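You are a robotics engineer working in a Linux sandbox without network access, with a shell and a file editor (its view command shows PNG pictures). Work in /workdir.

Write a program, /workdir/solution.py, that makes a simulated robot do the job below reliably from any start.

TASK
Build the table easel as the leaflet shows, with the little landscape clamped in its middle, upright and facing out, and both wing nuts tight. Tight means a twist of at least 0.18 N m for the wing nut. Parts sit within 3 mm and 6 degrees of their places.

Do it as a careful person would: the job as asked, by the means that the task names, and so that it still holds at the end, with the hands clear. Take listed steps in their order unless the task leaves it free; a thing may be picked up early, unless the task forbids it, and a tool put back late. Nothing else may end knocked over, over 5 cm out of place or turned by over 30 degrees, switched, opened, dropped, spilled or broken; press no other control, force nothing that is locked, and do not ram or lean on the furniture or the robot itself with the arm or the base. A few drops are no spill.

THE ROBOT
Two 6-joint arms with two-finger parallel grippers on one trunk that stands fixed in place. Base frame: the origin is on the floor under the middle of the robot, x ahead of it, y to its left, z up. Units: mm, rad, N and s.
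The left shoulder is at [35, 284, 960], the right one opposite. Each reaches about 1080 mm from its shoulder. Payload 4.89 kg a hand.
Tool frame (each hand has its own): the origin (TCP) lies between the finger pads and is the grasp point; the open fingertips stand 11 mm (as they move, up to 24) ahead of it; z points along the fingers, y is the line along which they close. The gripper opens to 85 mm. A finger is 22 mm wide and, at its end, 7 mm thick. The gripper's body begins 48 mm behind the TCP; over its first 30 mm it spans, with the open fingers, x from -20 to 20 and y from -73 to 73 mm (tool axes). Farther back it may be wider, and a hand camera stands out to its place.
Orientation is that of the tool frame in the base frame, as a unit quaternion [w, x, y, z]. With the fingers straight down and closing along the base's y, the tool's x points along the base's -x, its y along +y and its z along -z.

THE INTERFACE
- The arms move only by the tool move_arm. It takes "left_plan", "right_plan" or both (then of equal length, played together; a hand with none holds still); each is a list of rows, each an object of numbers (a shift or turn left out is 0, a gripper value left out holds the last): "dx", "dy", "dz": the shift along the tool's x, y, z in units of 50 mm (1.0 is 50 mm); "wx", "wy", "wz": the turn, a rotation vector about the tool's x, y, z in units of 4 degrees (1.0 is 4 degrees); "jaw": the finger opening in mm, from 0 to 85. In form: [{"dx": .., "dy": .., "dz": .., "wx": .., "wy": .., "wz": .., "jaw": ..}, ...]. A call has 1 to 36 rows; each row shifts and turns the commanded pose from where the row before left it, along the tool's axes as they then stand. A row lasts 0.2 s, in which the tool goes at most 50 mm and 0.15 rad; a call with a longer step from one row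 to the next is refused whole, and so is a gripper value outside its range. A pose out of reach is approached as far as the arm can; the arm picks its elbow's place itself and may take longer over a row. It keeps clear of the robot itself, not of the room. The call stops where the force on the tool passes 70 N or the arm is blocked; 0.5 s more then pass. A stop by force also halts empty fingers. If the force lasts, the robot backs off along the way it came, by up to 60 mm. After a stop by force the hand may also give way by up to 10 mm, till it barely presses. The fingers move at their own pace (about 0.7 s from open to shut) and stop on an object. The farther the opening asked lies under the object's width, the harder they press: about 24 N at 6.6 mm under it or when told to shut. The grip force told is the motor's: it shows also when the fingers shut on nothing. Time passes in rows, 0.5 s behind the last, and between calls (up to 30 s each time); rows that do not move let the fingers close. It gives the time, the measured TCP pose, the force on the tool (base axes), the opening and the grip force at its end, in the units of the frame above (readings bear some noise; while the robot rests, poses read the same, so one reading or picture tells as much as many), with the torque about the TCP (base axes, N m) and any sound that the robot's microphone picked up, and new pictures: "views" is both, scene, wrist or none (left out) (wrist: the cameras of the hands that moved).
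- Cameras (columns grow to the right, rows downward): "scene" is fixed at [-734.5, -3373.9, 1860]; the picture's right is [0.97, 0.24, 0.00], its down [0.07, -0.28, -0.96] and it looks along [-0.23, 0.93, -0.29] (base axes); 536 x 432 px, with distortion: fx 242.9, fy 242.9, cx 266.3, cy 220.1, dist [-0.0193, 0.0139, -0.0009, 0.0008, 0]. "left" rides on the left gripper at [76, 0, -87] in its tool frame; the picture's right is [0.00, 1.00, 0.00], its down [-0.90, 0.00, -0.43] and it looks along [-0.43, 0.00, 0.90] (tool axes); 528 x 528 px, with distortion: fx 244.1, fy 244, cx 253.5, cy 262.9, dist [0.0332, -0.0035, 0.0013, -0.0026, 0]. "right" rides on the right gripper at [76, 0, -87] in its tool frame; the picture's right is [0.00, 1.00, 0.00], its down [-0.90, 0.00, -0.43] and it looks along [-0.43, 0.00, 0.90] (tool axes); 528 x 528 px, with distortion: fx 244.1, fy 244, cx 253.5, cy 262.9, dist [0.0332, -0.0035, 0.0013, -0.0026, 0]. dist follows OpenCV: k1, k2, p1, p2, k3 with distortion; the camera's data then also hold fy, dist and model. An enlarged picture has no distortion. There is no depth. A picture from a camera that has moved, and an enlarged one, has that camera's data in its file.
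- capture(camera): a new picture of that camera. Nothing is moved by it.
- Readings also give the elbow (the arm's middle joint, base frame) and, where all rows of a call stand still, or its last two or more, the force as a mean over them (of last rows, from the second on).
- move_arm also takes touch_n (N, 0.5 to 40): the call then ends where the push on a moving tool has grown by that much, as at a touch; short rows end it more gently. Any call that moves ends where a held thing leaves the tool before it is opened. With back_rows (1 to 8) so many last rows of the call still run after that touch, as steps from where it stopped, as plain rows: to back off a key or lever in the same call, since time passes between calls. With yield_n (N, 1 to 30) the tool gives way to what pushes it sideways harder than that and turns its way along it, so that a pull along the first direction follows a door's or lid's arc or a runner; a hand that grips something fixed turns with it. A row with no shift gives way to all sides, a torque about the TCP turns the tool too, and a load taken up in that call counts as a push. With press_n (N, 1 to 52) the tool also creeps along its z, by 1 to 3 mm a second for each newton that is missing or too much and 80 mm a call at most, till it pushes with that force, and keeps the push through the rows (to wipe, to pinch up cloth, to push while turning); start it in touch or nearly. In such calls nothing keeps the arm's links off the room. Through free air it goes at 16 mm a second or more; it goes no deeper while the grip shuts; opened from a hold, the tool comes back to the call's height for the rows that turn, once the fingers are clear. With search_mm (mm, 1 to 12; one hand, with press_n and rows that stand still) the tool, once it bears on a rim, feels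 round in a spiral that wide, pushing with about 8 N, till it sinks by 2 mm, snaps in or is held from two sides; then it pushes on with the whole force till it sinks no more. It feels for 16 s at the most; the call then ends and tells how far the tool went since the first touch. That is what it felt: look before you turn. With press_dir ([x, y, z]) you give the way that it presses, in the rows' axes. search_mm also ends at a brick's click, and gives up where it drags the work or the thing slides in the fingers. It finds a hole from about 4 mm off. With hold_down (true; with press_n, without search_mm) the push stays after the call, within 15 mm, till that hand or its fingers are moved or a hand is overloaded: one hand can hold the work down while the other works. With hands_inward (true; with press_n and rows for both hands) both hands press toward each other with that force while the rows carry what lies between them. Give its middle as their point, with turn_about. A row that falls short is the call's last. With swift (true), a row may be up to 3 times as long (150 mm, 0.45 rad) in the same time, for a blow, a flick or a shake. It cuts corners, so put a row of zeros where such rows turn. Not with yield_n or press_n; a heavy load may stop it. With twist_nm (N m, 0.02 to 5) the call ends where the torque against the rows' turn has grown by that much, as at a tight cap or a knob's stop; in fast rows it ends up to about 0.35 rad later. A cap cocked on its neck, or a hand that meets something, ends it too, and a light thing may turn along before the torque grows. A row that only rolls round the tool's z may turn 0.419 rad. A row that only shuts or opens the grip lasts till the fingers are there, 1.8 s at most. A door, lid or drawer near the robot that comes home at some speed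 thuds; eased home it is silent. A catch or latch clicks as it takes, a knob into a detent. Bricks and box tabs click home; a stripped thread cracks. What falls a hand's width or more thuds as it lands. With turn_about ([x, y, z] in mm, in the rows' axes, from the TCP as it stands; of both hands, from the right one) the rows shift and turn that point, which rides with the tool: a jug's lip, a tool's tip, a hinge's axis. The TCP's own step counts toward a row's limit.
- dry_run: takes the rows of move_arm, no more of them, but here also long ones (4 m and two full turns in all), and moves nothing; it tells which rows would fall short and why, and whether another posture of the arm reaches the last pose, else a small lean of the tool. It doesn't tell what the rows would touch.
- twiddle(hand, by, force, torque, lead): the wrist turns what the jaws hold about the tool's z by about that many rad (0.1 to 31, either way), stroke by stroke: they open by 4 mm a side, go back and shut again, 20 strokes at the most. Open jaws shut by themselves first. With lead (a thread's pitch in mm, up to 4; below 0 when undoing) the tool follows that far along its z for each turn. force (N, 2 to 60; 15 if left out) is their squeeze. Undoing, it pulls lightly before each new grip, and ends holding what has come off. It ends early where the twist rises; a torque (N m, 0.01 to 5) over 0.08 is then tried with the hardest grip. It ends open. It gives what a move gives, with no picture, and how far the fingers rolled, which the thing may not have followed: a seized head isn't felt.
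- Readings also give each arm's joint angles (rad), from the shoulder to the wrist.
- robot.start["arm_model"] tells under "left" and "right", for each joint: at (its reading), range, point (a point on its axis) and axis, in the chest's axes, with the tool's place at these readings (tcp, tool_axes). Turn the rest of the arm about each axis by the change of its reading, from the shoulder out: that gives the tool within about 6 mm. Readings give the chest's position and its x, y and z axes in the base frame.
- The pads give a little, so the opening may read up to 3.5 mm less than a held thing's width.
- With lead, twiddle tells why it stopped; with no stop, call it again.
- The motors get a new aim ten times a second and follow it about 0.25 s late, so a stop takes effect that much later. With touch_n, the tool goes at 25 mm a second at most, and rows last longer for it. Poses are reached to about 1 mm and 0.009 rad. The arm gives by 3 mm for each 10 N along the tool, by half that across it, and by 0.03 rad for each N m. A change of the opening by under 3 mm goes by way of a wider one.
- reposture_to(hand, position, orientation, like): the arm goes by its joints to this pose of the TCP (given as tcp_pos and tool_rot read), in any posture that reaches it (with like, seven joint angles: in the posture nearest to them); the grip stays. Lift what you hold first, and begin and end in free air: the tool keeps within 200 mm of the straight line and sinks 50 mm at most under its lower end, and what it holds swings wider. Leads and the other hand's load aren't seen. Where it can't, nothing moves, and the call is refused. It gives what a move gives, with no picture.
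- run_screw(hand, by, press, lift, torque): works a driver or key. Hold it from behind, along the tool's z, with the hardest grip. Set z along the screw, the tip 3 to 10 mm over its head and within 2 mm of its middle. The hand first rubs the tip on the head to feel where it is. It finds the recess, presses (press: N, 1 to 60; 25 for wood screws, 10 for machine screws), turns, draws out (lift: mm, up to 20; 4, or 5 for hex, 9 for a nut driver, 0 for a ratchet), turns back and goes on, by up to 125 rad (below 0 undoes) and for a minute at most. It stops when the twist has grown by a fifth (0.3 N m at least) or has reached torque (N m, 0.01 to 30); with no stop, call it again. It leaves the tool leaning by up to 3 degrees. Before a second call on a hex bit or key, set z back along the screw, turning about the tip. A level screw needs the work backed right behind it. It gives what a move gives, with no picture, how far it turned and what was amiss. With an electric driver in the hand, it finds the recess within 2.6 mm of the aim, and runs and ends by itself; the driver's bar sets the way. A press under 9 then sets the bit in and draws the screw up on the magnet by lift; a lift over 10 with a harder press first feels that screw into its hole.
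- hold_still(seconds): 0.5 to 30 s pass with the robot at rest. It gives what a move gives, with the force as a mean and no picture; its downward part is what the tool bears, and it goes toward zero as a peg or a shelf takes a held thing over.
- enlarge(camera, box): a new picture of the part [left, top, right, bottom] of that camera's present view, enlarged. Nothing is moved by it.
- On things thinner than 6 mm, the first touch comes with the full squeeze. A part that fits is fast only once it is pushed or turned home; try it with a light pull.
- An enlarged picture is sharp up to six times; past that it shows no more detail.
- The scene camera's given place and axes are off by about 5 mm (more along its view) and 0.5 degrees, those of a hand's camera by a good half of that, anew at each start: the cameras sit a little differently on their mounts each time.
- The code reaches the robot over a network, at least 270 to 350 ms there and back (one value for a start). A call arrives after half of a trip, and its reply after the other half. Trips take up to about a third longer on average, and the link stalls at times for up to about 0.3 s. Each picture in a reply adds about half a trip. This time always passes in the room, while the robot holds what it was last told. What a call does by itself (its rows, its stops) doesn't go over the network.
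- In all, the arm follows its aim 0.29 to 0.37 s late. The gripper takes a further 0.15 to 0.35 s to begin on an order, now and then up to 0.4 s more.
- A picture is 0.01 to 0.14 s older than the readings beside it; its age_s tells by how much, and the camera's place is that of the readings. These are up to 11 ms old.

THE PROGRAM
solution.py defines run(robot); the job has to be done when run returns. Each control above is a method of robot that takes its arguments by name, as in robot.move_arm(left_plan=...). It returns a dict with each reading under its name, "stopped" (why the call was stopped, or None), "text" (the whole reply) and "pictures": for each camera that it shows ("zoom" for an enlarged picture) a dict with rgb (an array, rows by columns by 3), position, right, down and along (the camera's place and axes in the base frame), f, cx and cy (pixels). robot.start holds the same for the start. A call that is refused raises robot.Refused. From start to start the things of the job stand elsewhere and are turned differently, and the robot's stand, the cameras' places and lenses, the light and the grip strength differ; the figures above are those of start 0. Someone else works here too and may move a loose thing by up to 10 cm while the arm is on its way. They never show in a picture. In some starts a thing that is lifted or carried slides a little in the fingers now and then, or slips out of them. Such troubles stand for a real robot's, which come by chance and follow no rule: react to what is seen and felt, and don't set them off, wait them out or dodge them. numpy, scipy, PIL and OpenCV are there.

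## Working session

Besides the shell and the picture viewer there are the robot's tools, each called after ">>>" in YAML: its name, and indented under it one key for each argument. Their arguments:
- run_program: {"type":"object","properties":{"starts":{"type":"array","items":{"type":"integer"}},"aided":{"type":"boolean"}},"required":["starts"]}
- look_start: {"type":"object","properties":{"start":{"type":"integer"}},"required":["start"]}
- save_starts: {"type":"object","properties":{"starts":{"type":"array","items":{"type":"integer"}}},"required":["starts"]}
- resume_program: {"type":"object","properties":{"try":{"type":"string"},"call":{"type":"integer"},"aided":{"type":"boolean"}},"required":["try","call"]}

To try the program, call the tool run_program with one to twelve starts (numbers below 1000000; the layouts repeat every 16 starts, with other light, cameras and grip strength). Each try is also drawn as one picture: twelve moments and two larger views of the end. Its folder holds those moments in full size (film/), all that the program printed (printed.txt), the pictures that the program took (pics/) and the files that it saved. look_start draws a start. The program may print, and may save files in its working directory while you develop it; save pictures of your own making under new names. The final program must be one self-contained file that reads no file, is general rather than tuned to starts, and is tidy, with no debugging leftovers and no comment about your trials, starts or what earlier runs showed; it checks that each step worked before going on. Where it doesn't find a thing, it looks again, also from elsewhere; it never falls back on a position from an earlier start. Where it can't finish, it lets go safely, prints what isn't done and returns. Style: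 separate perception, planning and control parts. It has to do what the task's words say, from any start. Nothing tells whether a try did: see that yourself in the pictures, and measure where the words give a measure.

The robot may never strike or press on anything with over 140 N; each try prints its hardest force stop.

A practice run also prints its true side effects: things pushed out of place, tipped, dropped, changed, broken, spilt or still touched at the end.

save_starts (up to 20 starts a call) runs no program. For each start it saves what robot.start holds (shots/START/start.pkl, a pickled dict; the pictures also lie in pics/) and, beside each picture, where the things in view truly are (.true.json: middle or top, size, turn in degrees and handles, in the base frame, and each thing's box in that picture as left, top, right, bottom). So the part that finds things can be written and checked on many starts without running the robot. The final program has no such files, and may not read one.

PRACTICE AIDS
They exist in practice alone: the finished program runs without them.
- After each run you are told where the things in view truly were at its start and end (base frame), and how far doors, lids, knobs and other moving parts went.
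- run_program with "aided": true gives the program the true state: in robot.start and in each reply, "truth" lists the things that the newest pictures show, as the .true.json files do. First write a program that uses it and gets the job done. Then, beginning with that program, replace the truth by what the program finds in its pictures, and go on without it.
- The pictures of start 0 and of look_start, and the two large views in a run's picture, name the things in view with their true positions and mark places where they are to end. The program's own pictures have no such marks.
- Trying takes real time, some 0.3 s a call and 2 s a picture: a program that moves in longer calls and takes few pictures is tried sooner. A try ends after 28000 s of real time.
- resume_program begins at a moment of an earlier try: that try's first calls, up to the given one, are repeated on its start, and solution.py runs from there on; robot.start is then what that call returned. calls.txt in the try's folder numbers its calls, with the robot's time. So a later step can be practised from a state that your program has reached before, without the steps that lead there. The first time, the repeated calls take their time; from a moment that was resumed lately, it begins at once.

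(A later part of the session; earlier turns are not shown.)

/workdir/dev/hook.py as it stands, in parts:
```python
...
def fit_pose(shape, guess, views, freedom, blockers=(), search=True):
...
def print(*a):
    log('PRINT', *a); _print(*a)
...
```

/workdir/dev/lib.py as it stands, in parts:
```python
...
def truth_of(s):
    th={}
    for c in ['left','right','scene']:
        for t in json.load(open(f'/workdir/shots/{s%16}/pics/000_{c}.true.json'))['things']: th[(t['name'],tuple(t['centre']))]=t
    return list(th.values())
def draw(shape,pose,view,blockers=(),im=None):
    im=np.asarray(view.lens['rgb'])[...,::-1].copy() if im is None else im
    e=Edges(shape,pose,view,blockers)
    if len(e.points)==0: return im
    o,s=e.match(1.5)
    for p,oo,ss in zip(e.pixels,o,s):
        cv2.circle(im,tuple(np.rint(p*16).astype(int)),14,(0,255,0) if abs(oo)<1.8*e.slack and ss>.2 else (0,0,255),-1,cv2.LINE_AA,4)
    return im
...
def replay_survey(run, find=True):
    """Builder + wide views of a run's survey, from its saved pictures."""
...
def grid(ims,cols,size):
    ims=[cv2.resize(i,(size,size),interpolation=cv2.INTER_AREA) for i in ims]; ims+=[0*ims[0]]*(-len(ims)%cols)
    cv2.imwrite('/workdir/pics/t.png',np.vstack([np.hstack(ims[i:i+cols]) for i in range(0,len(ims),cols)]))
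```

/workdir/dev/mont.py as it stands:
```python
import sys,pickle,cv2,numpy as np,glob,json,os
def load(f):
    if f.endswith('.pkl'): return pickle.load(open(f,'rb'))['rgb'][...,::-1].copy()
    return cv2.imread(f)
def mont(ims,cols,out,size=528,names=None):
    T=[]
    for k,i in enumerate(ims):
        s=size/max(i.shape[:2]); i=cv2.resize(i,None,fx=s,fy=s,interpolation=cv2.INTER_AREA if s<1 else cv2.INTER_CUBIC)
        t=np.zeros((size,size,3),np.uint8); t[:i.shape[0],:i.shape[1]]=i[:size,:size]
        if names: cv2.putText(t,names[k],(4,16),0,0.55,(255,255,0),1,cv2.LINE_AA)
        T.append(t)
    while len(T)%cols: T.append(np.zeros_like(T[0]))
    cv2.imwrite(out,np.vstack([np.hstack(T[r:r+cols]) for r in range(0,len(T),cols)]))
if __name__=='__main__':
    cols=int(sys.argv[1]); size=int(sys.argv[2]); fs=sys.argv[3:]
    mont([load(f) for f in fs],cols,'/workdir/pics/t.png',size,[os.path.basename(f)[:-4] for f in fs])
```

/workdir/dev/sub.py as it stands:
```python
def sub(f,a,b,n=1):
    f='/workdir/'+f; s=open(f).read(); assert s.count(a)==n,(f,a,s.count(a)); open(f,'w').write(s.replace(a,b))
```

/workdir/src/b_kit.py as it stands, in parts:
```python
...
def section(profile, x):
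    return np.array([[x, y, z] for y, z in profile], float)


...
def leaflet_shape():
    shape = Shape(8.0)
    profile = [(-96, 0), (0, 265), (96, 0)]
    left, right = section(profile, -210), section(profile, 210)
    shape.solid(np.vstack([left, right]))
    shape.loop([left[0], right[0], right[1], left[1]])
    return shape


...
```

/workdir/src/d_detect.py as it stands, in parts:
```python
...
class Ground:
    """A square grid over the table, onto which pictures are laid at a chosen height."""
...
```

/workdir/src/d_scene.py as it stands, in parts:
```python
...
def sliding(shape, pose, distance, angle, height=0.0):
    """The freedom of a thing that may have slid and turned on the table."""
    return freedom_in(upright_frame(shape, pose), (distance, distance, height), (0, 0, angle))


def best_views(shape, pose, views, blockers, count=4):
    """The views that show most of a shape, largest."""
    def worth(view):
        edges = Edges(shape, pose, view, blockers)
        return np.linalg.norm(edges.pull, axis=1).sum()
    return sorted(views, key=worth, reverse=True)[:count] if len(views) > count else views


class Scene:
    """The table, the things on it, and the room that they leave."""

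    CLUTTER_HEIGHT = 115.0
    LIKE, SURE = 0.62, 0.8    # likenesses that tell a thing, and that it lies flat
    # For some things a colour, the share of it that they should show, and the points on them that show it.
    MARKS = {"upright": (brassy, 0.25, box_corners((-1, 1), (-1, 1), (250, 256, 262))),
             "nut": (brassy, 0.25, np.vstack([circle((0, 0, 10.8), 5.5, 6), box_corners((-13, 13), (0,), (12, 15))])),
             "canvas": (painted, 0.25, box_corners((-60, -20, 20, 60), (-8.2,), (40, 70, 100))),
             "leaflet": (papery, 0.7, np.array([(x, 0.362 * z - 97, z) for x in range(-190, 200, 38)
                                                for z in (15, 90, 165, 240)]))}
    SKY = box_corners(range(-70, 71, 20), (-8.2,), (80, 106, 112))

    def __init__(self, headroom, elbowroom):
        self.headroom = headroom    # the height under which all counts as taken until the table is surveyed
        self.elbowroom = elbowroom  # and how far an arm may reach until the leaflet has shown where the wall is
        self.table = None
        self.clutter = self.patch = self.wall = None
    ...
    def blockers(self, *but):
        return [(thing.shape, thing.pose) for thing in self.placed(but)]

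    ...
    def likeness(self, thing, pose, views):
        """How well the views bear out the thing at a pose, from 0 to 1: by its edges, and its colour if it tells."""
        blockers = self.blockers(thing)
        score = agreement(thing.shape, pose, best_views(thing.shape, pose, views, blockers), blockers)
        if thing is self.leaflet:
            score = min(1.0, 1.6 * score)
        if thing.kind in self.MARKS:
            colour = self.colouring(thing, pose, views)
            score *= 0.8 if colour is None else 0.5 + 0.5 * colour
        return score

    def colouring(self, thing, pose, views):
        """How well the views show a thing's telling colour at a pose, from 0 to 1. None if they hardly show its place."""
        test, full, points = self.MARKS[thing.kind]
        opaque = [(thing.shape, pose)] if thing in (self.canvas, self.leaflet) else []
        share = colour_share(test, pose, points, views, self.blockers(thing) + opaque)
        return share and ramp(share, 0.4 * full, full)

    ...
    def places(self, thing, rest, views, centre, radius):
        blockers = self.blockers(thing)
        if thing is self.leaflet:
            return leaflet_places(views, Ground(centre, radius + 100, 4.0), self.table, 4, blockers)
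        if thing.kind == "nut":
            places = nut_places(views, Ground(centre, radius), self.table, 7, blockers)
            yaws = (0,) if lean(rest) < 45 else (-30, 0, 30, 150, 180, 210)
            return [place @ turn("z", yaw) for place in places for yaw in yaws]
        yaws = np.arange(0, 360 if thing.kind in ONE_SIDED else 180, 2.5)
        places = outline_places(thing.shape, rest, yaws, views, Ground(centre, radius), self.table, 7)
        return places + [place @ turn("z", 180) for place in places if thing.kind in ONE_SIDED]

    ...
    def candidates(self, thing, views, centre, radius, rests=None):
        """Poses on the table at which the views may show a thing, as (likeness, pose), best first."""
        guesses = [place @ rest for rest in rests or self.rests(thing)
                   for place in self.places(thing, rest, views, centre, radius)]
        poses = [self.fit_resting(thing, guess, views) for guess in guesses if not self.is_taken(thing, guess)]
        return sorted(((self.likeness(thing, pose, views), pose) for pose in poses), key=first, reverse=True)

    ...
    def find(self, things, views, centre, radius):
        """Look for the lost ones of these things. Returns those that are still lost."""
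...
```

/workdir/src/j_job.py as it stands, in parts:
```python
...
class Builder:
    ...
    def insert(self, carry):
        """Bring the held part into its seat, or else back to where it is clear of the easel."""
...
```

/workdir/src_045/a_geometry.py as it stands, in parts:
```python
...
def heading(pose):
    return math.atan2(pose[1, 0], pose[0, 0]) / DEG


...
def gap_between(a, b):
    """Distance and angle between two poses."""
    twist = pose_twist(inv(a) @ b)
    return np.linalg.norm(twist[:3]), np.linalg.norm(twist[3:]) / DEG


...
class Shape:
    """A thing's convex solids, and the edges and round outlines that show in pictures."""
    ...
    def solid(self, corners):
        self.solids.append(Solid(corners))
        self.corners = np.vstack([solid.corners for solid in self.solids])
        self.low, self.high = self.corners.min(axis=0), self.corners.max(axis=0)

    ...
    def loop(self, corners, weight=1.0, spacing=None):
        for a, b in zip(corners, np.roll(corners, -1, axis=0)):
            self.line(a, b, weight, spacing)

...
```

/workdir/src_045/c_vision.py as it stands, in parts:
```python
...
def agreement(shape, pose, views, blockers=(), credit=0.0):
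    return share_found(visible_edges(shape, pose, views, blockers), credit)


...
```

View /workdir/runs/049_start195/film.png

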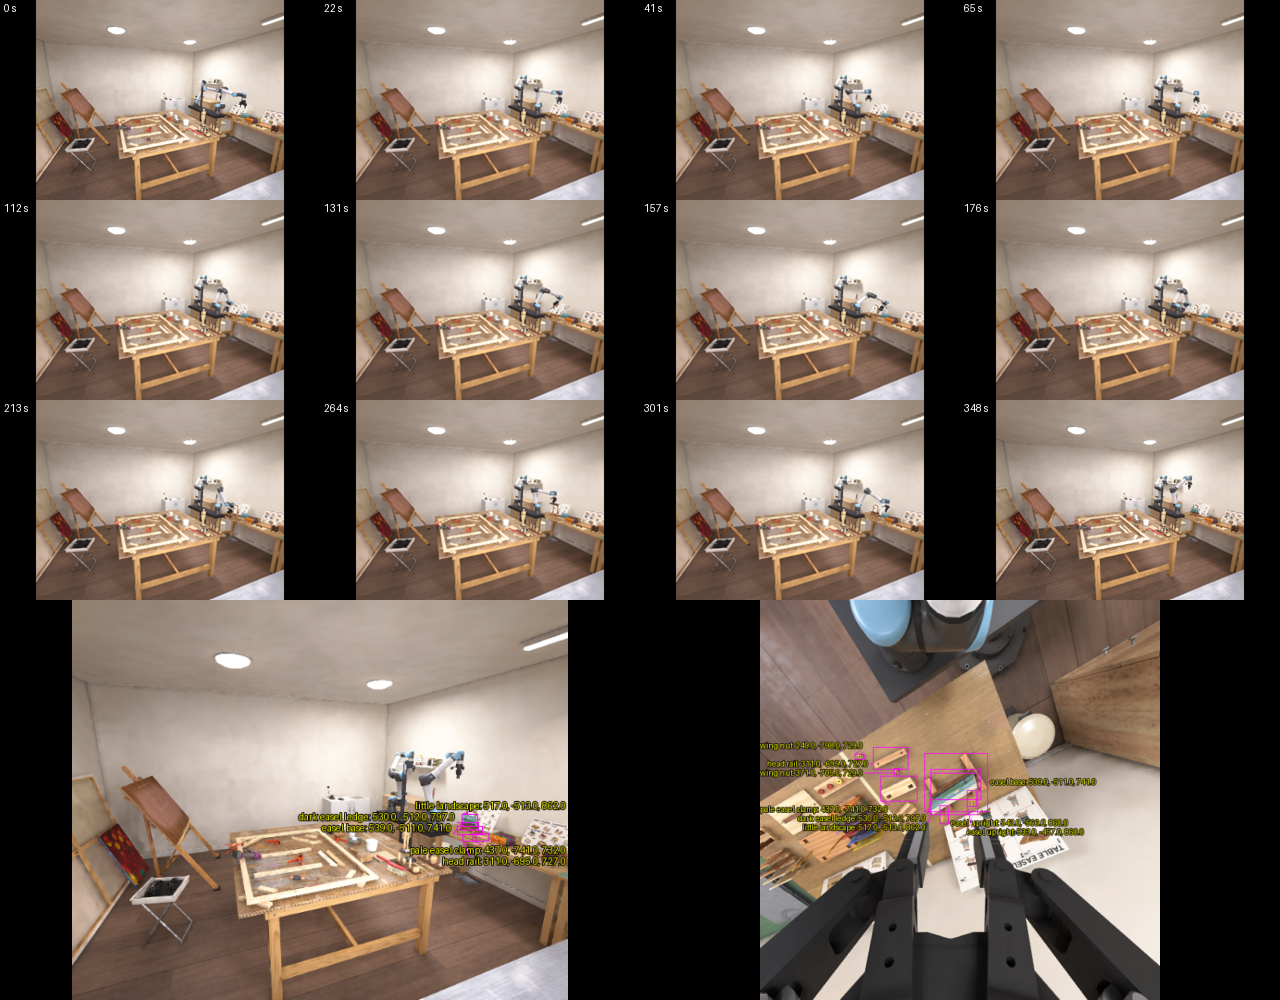

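```bash
cd /workdir/dev && export OMP_NUM_THREADS=1; cat > t2.py <<'E'
from lib import *
run='049_start195'
b,views,more,centre=replay_survey(run,False); sc=b.scene
print([ (t['name'],t['centre'],t['yaw']) for t in truth_of(195) if 'leaf' in t['name']], centre, len(views), len(more))
sc.find([sc.canvas],views,centre,560)
C=sc.candidates(sc.leaflet,views,centre,560)
for l,p in C: print('%.2f'%l,p[:3,3],heading(p),sc.colouring(sc.leaflet,p,views), agreement(sc.leaflet.shape,p,best_views(sc.leaflet.shape,p,views,[]),[]))
ims=[]
for v in views:
    im=None
    for l,p in C[:2]: im=draw(sc.leaflet.shape,p,v,[],im)
    ims.append(im)
grid(ims,4,400)
E
python3 t2.py; head -60 ../runs/049_start195/log.txt | grep -E 'find|put|suspects' | cut -c1-150
```

```text
[] [ 339.85 -479.75  730.  ] 11 0
0.96 [ 758.34 -453.51  720.57] -90.35832449999256 1.0 0.4592867605648397
0.78 [ 760.22 -309.78  720.57] -90.46050347291997 1.0 0.4881210579885675
0.73 [ 994.74 -959.32  720.57] -89.91376156104707 1.0 0.4566302509786705
0.04 [-84.19 -63.82 720.57] -66.9628791409339 None 0.0338727988939987
< find_base cpu 4 
    put canvas [ 547.1 -776.9  791.5] yaw -72 lean 0
    put leaflet [ 994.5 -969.   853.1] yaw -90 lean 0
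    put ledge [ 341.2 -491.   735.8] yaw -100 lean 0
    put clamp [ 437.8 -740.2  732.8] yaw -92 lean 0
    put rail [ 311.8 -695.   727.7] yaw 86 lean 0
    put upright [ 405.6 -340.4  727.6] yaw 91 lean 90
    put upright [ 363.2 -264.2  727.6] yaw 93 lean 90
    put nut [ 371.  -705.5  730.3] yaw 122 lean 0
    put nut [ 249.  -797.   730.3] yaw 81 lean 0
< find cpu 19 []
```

View /workdir/pics/t.png

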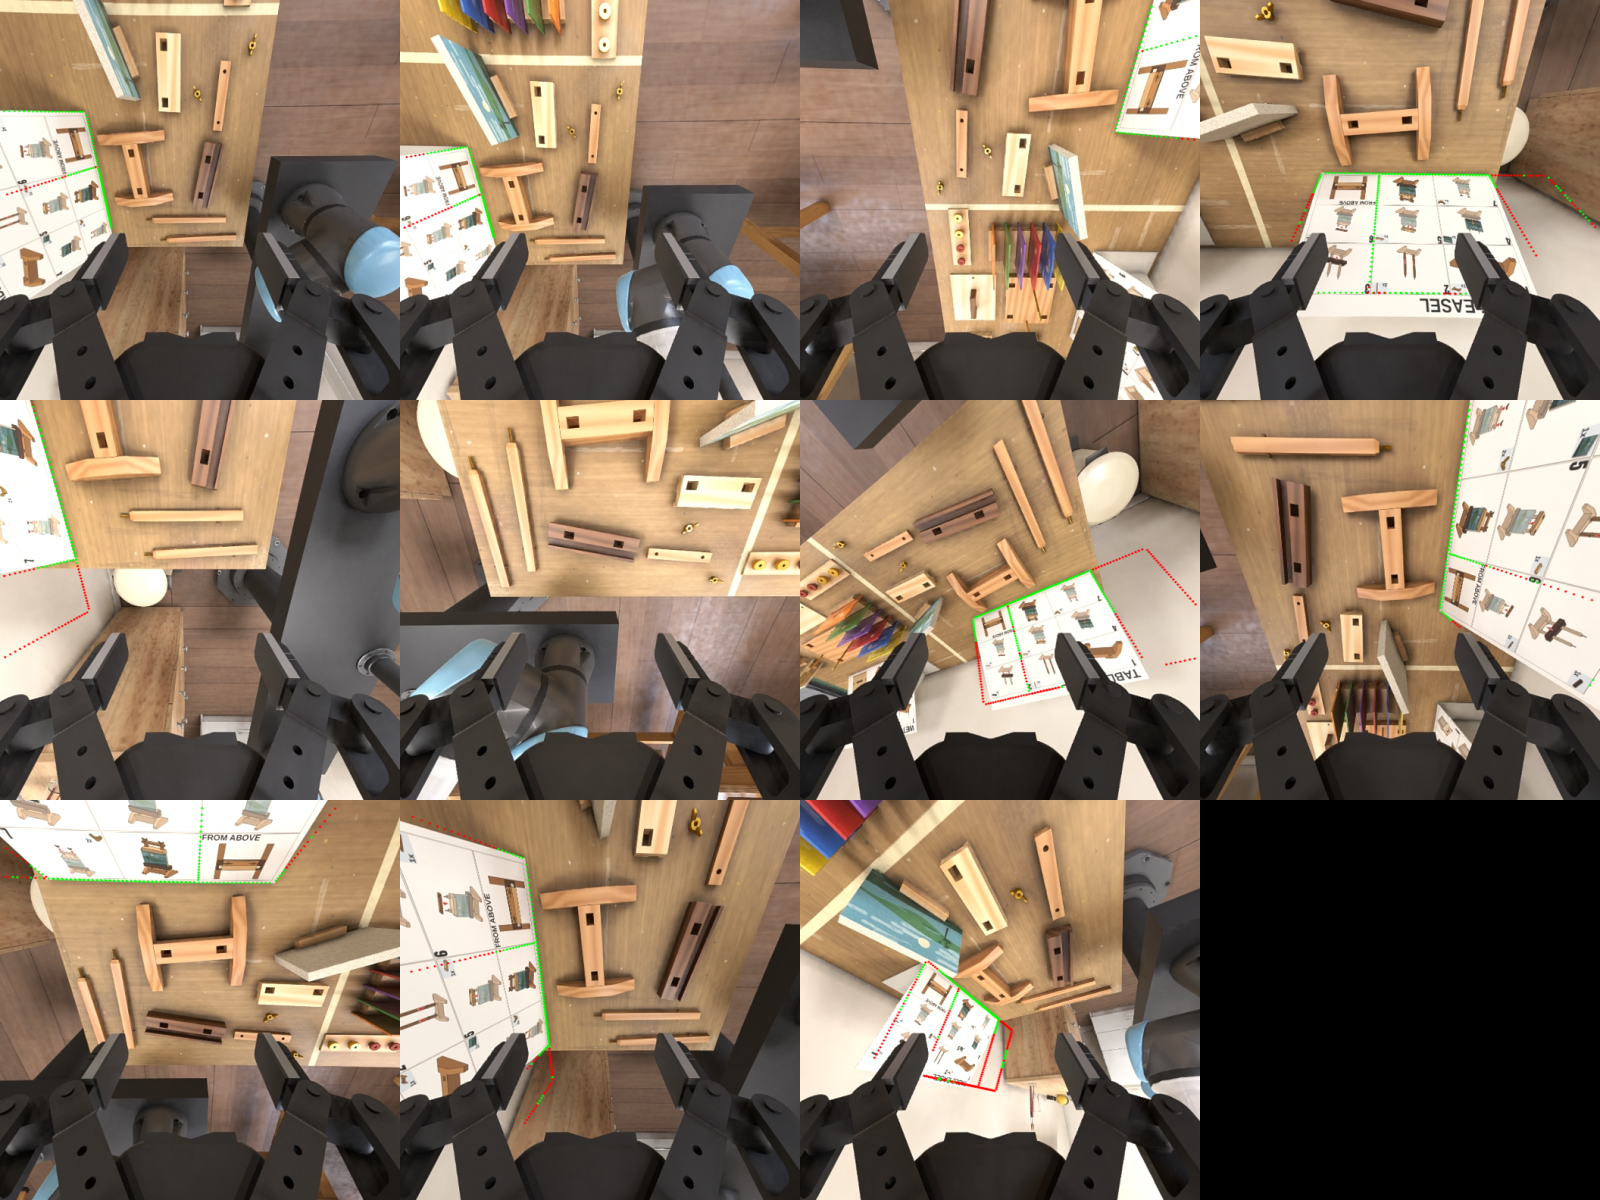

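```bash
cd /workdir/dev && export OMP_NUM_THREADS=1; cat > t3.py <<'E'
from lib import *
print([t for t in truth_of(0) if 'leaf' in t['name']])
def shp(y,z):
    shape = Shape(8.0); profile = [(-96, 0), (y, z), (96, 0)]
    left, right = section(profile, -210), section(profile, 210)
    shape.solid(np.vstack([left, right])); shape.loop([left[0], right[0], right[1], left[1]]); return shape
ims=[]
for run in ('049_start195','049_start196','049_start197','049_start200'):
    b,views,more,centre=replay_survey(run,False); sc=b.scene
    l,p=sc.candidates(sc.leaflet,views,centre,560)[0]; R=[]
    for y,z in itertools.product((0,20,28,36,44,55),(255,265,275)):
        s=shp(y,z); q=fit_pose(s,p,views,sliding(s,p,3,1),sc.blockers()); R.append((round(float(agreement(s,q,views,sc.blockers())),2),y,z,q[:2,3].round().tolist(),round(heading(q))))
    print(run,sorted(R)[::-1][:3]); _,y,z,*_=max(R); s=shp(y,z); q=fit_pose(s,p,views,sliding(s,p,3,1),sc.blockers())
    ims+=[draw(s,q,v) for v in best_views(s,q,views,[],3)]
grid(ims,4,400)
E
python3 t3.py
```

```text
[{'name': 'leaflet', 'centre': [886.0, 231.0, 853.0], 'size': [420.0, 193.0, 265.0], 'yaw': -47.0, 'tilt': 0, 'foot_top_z': [720.0, 985.0], 'box': [426, 209, 470, 235]}]
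049_start195 [(0.72, 55, 265, [760.0, -309.0], -91), (0.69, 44, 265, [760.0, -309.0], -90), (0.66, 36, 265, [760.0, -310.0], -90)]
049_start196 [(0.95, 44, 265, [870.0, 289.0], -45), (0.92, 55, 265, [871.0, 289.0], -45), (0.87, 36, 265, [871.0, 289.0], -45)]
049_start197 [(0.95, 44, 265, [914.0, 264.0], -47), (0.94, 36, 265, [914.0, 264.0], -47), (0.91, 44, 275, [914.0, 264.0], -47)]
049_start200 [(0.92, 44, 265, [776.0, -478.0], -78), (0.91, 55, 265, [775.0, -477.0], -78), (0.87, 36, 265, [776.0, -478.0], -78)]
```

View /workdir/pics/t.png

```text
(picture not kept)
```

```bash
cd /workdir && python3 - <<'E'
import sys; sys.path.insert(0,'/workdir/dev')
from sub import sub
sub('src/b_kit.py','profile = [(-96, 0), (0, 265), (96, 0)]','profile = [(-95, 0), (46, 265), (96, 0)]')
sub('src/d_scene.py','(x, 0.362 * z - 97, z)','(x, 0.53 * z - 96, z)')
sub('src/d_scene.py','''        if thing is self.leaflet:
            score = min(1.0, 1.6 * score)
''','')
E
cd dev; export OMP_NUM_THREADS=1; cat > t4.py <<'E'
from lib import *
runs=[r.split('/')[-1] for r in sorted(glob.glob('/workdir/runs/04[34569]_*'))][int(sys.argv[1])::2]
for run in runs:
    try: b,views,more,centre=replay_survey(run,False)
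    except Exception as e: print(run,'ERR',repr(e)[:50]); continue
    sc=b.scene; sc.find([sc.canvas],views,centre,560)
    C=sc.candidates(sc.leaflet,views,centre,560); p=C[0][1]
    other=[l for l,q in C if gap_between(p,q)[0]>25]
    print(int(run.split('start')[1])%16,run,'%.2f / %.2f'%(C[0][0],max(other,default=0)),p[:2,3].round(),round(heading(p)),flush=True)
E
(python3 t4.py 0 > /tmp/a.txt 2>&1 & python3 t4.py 1 > /tmp/b.txt 2>&1; wait); sort -n /tmp/a.txt /tmp/b.txt
```

```text
0 043_start144 0.93 / 0.15 [887. 231.] -47
0 044_start1008 0.88 / 0.25 [889. 231.] -47
0 045_start1008 0.90 / 0.25 [888. 232.] -47
0 046_start192 0.86 / 0.09 [888. 231.] -47
1 044_start1009 0.75 / 0.06 [897. 240.] -39
1 046_start193 0.88 / 0.01 [896. 241.] -39
2 044_start1010 0.73 / 0.23 [ 729. -430.] -98
2 049_start194 0.89 / 0.44 [ 730. -431.] -98
3 043_start131 0.75 / 0.09 [ 756. -455.] -90
3 044_start1011 0.94 / 0.68 [ 757. -456.] -91
3 049_start195 0.87 / 0.61 [ 757. -454.] -90
4 043_start132 0.91 / 0.17 [869. 288.] -45
4 044_start1012 0.80 / 0.00 [867. 291.] -45
4 045_start1012 0.78 / 0.07 [867. 292.] -45
4 045_start148 0.93 / 0.17 [869. 288.] -45
4 045_start164 0.94 / 0.15 [868. 288.] -45
4 045_start180 0.90 / 0.14 [868. 289.] -45
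4 049_start196 0.93 / 0.19 [869. 289.] -45
5 044_start1013 0.99 / 0.10 [913. 263.] -47
5 049_start197 0.94 / 0.31 [914. 264.] -47
6 043_start134 0.80 / 0.41 [906. 211.] -57
6 044_start1014 0.96 / 0.17 [905. 210.] -57
6 045_start1014 0.94 / 0.22 [905. 209.] -57
6 046_start182 0.95 / 0.16 [906. 209.] -57
7 043_start135 0.96 / 0.05 [908. 181.] -38
7 044_start1015 0.96 / 0.05 [907. 181.] -37
7 046_start183 0.95 / 0.06 [909. 180.] -38
8 043_start136 0.84 / 0.44 [ 775. -478.] -78
8 046_start184 0.84 / 0.36 [ 772. -478.] -77
8 049_start200 0.86 / 0.46 [ 774. -477.] -78
9 043_start137 0.75 / 0.07 [875. 177.] -45
9 045_start153 0.91 / 0.03 [875. 176.] -45
9 045_start169 0.83 / 0.06 [875. 175.] -45
9 046_start185 0.96 / 0.01 [874. 175.] -45
10 043_start138 0.96 / 0.12 [904. 211.] -42
10 046_start186 0.77 / 0.00 [903. 211.] -42
11 043_start139 0.89 / 0.50 [ 765. -543.] -91
11 046_start187 0.85 / 0.45 [ 764. -542.] -91
12 044_start1004 0.92 / 0.06 [915. 223.] -47
12 046_start188 0.97 / 0.12 [914. 227.] -47
13 043_start141 0.91 / 0.00 [876. 245.] -40
13 044_start1005 0.94 / 0.22 [875. 244.] -40
13 045_start1005 0.94 / 0.21 [875. 244.] -40
13 045_start157 0.92 / 0.16 [877. 243.] -40
13 046_start189 0.95 / 0.15 [877. 244.] -40
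14 043_start142 0.82 / 0.15 [ 725. -514.] -87
14 044_start1006 0.81 / 0.57 [ 725. -514.] -87
14 046_start190 0.87 / 0.52 [ 725. -513.] -87
14 049_start206 0.91 / 0.20 [ 723. -513.] -87
15 043_start143 0.99 / 0.37 [ 770. -497.] -92
15 044_start1007 0.89 / 0.53 [ 770. -496.] -92
15 046_start191 0.94 / 0.47 [ 771. -497.] -92
```

```bash
cd /workdir && python3 - <<'E'
import sys; sys.path.insert(0,'/workdir/dev')
from sub import sub
sub('src/d_scene.py','''        if thing.kind in self.MARKS:
            colour =''','''        if thing is self.leaflet:
            score *= 1.2    # its upper edges hardly show against a pale wall
        if thing.kind in self.MARKS:
            colour =''')
sub('src/d_scene.py','Ground(centre, radius + 100, 4.0), self.table, 4, blockers)','Ground(centre, radius + 100, 4.0), self.table, 6, blockers)')
E
./mk.sh '{}' && python3 dev/smoke.py | tail -1; cat src/i_nuts.py; sed -n 110,262p src/c_vision.py
```

```text
calls 3 cpu 1 real 0


# ======================================================================================
# Control, part 3: turning a wing nut onto its stud.
# ======================================================================================

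class Wrench:
    """A hand that points straight down over a stud and turns the nut on it by the hub."""

    OPEN = 54.0        # mm, for the fingers to pass round the wings
    CLEAR = 4.0        # mm from the fingertips down to the nut's foot
    CAUGHT = 5.5       # mm from the nut's foot down to the rail, once the thread has caught
    PRESS = 3.0        # mm by which the hand bears down, so that the easel does not turn along
    RUNNING, TIGHT, ENOUGH = 0.12, 0.24, 0.36    # N m, with room over the 0.18 asked for the noise of the readings

    def __init__(self, hand, seat):
        self.hand, self.seat = hand, seat
        self.axis = seat @ hand.hold.pose    # the tool's pose at the start of its roll, were the nut down
        self.angle, self.height = 0.0, self.CAUGHT

    def roll(self, angle, height, step, jaw=None, **options):
        """Roll to an angle, clockwise from above, and to a height over the axis. Returns whether it got there."""
        hand, centre = self.hand, raised(self.axis, height)
        offset = pose_twist(inv(centre @ turn("z", self.angle)) @ hand.aim)
        poses = [centre @ turn("z", self.angle + (angle - self.angle) * k) @ twist_pose(offset * (1 - k))
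                 for k in np.linspace(0, 1, max(1, math.ceil(abs(angle - self.angle) / step)) + 1)]
        done = hand.follow(poses if jaw else poses[1:], jaw, **options)
        midway = (self.angle + angle) / 2
        self.angle = angle if done else midway + (heading(inv(self.axis) @ hand.aim) - midway + 180) % 360 - 180
        return done

    def tap(self):
        """Come down on the stud. Returns the tool's height at the touch."""
        self.hand.line(raised(self.axis, ENTRY["nut"] + 4))
        self.hand.feel(raised(self.axis, ENTRY["nut"] - 6), 2.0, 1.0)
        return self.hand.tool[2, 3]

    def seek(self, tip):
        """Tap around in a spiral. Returns whether the nut came down lower than it does on the stud's tip."""
        centre = self.axis
        for k in range(1, 13):
            self.hand.line(raised(self.hand.aim, 3.0))
            self.axis = centre @ shift(*apply(turn("z", 137.5 * k), (0.8 * math.sqrt(k), 0, 0)))
            if tip - 3.3 < self.tap() < tip - 0.8:
                return True
        return False

    def catch(self):
        """Start the nut on its thread, feeling around for the stud if need be. Returns whether it has caught."""
        slack = self.hand.rest(1.0)[2]
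        tip = self.tap()
        return self.start(slack) or self.seek(tip) and self.start(slack)

    def start(self, slack):
        """Turn the nut on the stud. Returns whether it then holds against a light pull."""
        hand = self.hand
        self.roll(STROKE, hand.tool[2, 3] - self.axis[2, 3] - 2.0, 15.0)
        self.roll(STROKE, hand.tool[2, 3] - self.axis[2, 3] + 3.0, 15.0)
        if slack - hand.rest(1.0)[2] > 2.0:
            self.roll(STROKE, self.CAUGHT, 15.0)
            return True
        self.roll(STROKE, ENTRY["nut"] + 5, 20.0)
        self.roll(0, ENTRY["nut"] + 5, 20.0)
        return False

    def make_room(self):
        """Near the end of the wrist's roll, go back by half a turn and grip anew."""
        if self.angle > STROKE - 40:
            self.roll(self.angle - 180, self.height, 22.5, self.OPEN)
            if not HUB - 3.5 < self.hand.grip(0.0) < HUB + 8:
                raise Trouble("the nut is not on its stud")

    def run_down(self):
        """Turn on to the end of the roll, slowly near the rail. Returns whether the twist rose on the way."""
        self.make_room()
        start, near = self.angle, self.height < 1.2
        done = self.roll(STROKE, max(self.height - THREAD_PITCH / 2, 0), 8.0 if near else 20.0, twist_nm=0.2)
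        self.height = max(self.height - THREAD_PITCH * (self.angle - start) / 360, 0)
        return not done

    def draw_tight(self):
        """Turn on in small steps while the twist grows. Returns the twist at the end."""
        twists = [0.0]
        for _ in range(8):
            self.make_room()
            self.roll(self.angle + 5, self.height - self.PRESS, 2.5)
            twists.append(self.hand.torque[2])
            if twists[-1] < self.RUNNING or len(twists) > 2 and twists[-1] > self.ENOUGH:
                break
        return np.mean(twists[-2:])

    def tighten(self):
        """Run a nut that has caught down its stud, and draw it tight."""
        self.axis[:3, 3] = self.seat[:3, 3] + (self.CLEAR + fingertip_reach(HUB)) * UP
        if not any(self.run_down() and self.draw_tight() > self.TIGHT for _ in range(26)):
            raise Trouble("the nut does not get tight")
        for shape, pose, margin in [(self.gripper, self.tool, 1.0)] + [(s, p, -0.3) for s, p in blockers]:
            back = inv(pose)
            seen[seen] = ~shape.hides(apply(back, points[seen]), apply(back, self.eye), margin)
        return seen


class Edges:
    """A shape's visible edge points in one view, and how edge-like the picture is across each."""

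    CONTRAST = 1.5
    BEVEL = 0.3    # mm by which an edge may seem to lie off, however close the view

    def __init__(self, shape, pose, view, blockers=()):
        self.view = view
        points, tangents, weights = shape.outline(apply(inv(pose), view.eye))
        seen = view.shows(apply(pose, points), blockers)
        points, tangents, weights = points[seen], tangents[seen], weights[seen]
        pixels = view.pixels(apply(pose, points))
        along = view.pixels(apply(pose, points + 0.1 * tangents)) - pixels
        self.points, self.pixels = points, pixels
        self.normals = unit(along)[:, ::-1] * (1, -1)
        self.weights = weights * self.distinct(tangents)
        steps = [view.pixels(apply(pose, points + 0.1 * axis)) - pixels for axis in np.eye(3)]
        self.pull = np.stack([(step * self.normals).sum(axis=1) / 0.1 for step in steps], axis=1)
        self.slopes = np.c_[self.pull, np.cross(points, self.pull)]
        scale = np.median(np.linalg.norm(self.pull, axis=1)) if len(points) else 0.0
        self.slack = max(1.0, self.BEVEL * scale)
        self.trust = 1 / (1 + 4 * (self.BEVEL * scale) ** 2)

    def distinct(self, tangents):
        """Less weight for edges that nearly fall together in the picture, as they blur each other."""
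        weights = np.ones(len(self.points))
        if len(weights) > 1:
            a, b = cKDTree(self.pixels).query_pairs(9, output_type="ndarray").T
            across = np.abs(((self.pixels[a] - self.pixels[b]) * self.normals[a]).sum(axis=1))
            apart = np.linalg.norm(np.cross(self.points[a] - self.points[b], tangents[a]), axis=1)
            close = (np.abs((self.normals[a] * self.normals[b]).sum(axis=1)) > 0.95) & (across < 3) & (apart > 1.2)
            weights[a[close]] = weights[b[close]] = 0.3
        return weights

    def strength(self, reach):
        """Gradient across the edge, less that along it, from -reach to reach pixels off each point."""
        offsets = np.arange(-reach, reach + 1)
        spots = self.pixels[:, None] + offsets[:, None] * self.normals[:, None]
        tangent = (self.normals[:, ::-1] * (1, -1))[:, None]
        gx, gy = (sum(sample(g, spots + k * tangent) for k in (-1.5, 0, 1.5)) / 3
                  for g in (self.view.gx, self.view.gy))
        nx, ny = self.normals[:, 0, None, None], self.normals[:, 1, None, None]
        across = np.linalg.norm(gx * nx + gy * ny, axis=2)
        return np.maximum(across - np.linalg.norm(gy * nx - gx * ny, axis=2), 0)

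    def peaks(self, reach):
        """Offsets (pixels) and scores (0 to 1) of the sharp edges across each point."""
        strength = self.strength(reach + 3)
        far_before, before, middle, after, far_after = (
            strength[:, 3 + k:strength.shape[1] - 3 + k] for k in (-3, -1, 0, 1, 3))
        height = np.maximum(middle - 0.8 * np.minimum(far_before, far_after), 0)
        scores = np.where((middle >= before) & (middle > after), height / (height + self.CONTRAST), 0)
        fine = 0.5 * (before - after) / np.minimum(before + after - 2 * middle, -1e-6)
        return np.arange(-reach, reach + 1) + np.clip(fine, -0.5, 0.5), scores

    def match(self, spread):
        """For each point the offset of the likeliest edge within about the spread, and its score."""
        spread *= self.slack
        offsets, scores = self.peaks(math.ceil(2 * spread))
        best = (scores * np.exp(-0.5 * (offsets / spread) ** 2)).argmax(axis=1)
        rows = np.arange(len(best))
        return offsets[rows, best], scores[rows, best]

    def hits(self):
        """For each point, from 0 to 1, how surely it lies on an edge."""
        offsets, scores = self.match(1.5)
        return np.clip(scores / 0.3, 0, 1) * (np.abs(offsets) < 1.8 * self.slack)


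def visible_edges(shape, pose, views, blockers):
    edges = [Edges(shape, pose, view, blockers) for view in views]
    return [e for e in edges if len(e.points)]


def search_pose(shape, pose, views, freedom, blockers):
    """Coarse step: of many poses drawn from the freedom, the one with most edges under the outline."""
    random = np.random.default_rng(0)
    tables = []
    for edges in visible_edges(shape, pose, views, blockers):
        slopes = edges.slopes @ freedom
        spread = np.linalg.norm(slopes, axis=1)
        reach = int(np.clip(3 * np.percentile(spread, 80), 4, 120))
        tables.append((slopes, edges.peaks(reach)[1], edges.weights, reach, np.median(spread)))
    best = np.zeros((1, freedom.shape[1]))
    for scatter in (1.2, 0.4, 0.15):
        draws = np.repeat(best, 2400 // len(best), axis=0)
        draws = np.vstack([best, draws + scatter * random.normal(size=draws.shape)])
        total = np.zeros(len(draws))
        for slopes, scores, weights, reach, spread in tables:
            width = max(1.0, 0.15 * scatter * spread)
            bump = -0.3 * (np.arange(-math.ceil(2 * width), math.ceil(2 * width) + 1) / width) ** 2
            wide = np.maximum(ndimage.grey_dilation(scores, structure=0.5 * bump[None]), 0)
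            columns = np.clip(np.rint(draws @ slopes.T).astype(int) + reach, 0, 2 * reach)
            total += wide[np.arange(len(wide)), columns] @ weights
        total *= 1 - 0.006 * (draws ** 2).sum(axis=1)
        best = draws[np.argsort(-total)[:24]]
    return best[0]


def robust_weights(offsets, scores, edges, spread):
    return edges.trust * edges.weights * scores ** 2 / (1 + (2 * offsets / spread / edges.slack) ** 2) ** 2


def fit_pose(shape, guess, views, freedom, blockers=(), search=True):
    """The pose near the guess at which the shape's edges lie on those of the pictures.

    The columns of freedom are the twists (in the shape's frame) by which the guess may be off.
    """
    amount = search_pose(shape, guess, views, freedom, blockers) if search else np.zeros(freedom.shape[1])
    for spread in (4.0, 3.0, 2.0, 1.5, 1.2):
        matrix, vector = np.eye(len(amount)), -amount
        for edges in visible_edges(shape, guess @ twist_pose(freedom @ amount), views, blockers):
            offsets, scores = edges.match(spread)
            slopes = edges.slopes @ freedom
            weighted = slopes.T * robust_weights(offsets, scores, edges, spread)
            matrix, vector = matrix + weighted @ slopes, vector + weighted @ offsets
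        amount = amount + np.linalg.solve(matrix, vector)
    return guess @ twist_pose(freedom @ amount)


def share_found(outlines, credit=0.0):
    """The share of these Edges that lies on edges of the pictures, in the direction where it is least.

    Credit counts as so many points found, for a thing that is trusted to be there while it is hidden.
    """
    total, found = (2 + credit) * np.eye(2), credit * np.eye(2)
    for edges in outlines:
        total = total + (edges.normals.T * edges.weights) @ edges.normals
        found = found + (edges.normals.T * edges.weights * edges.hits()) @ edges.normals
    return np.linalg.eigvals(np.linalg.solve(total, found)).real.min()


def agreement(shape, pose, views, blockers=(), credit=0.0):
    return share_found(visible_edges(shape, pose, views, blockers), credit)


def evidence(shape, pose, views, blockers=()):
    """The edge points that the views bear out, less those that they do not: this tells rival poses apart."""
    return sum(edges.weights @ (edges.hits() - 0.6) for edges in visible_edges(shape, pose, views, blockers))


def freedom_in(frame, shifts, turns):
    """Freedom for fit_pose: shifts (mm) and turns (degrees) along the axes of a frame on the shape."""
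    axes, origin = frame[:3, :3].T, frame[:3, 3]
    columns = [np.r_[axis, 0, 0, 0] * size for axis, size in zip(axes, shifts) if size]
    columns += [np.r_[np.cross(origin, axis), axis] * size * DEG for axis, size in zip(axes, turns) if size]
    return np.array(columns).T
```

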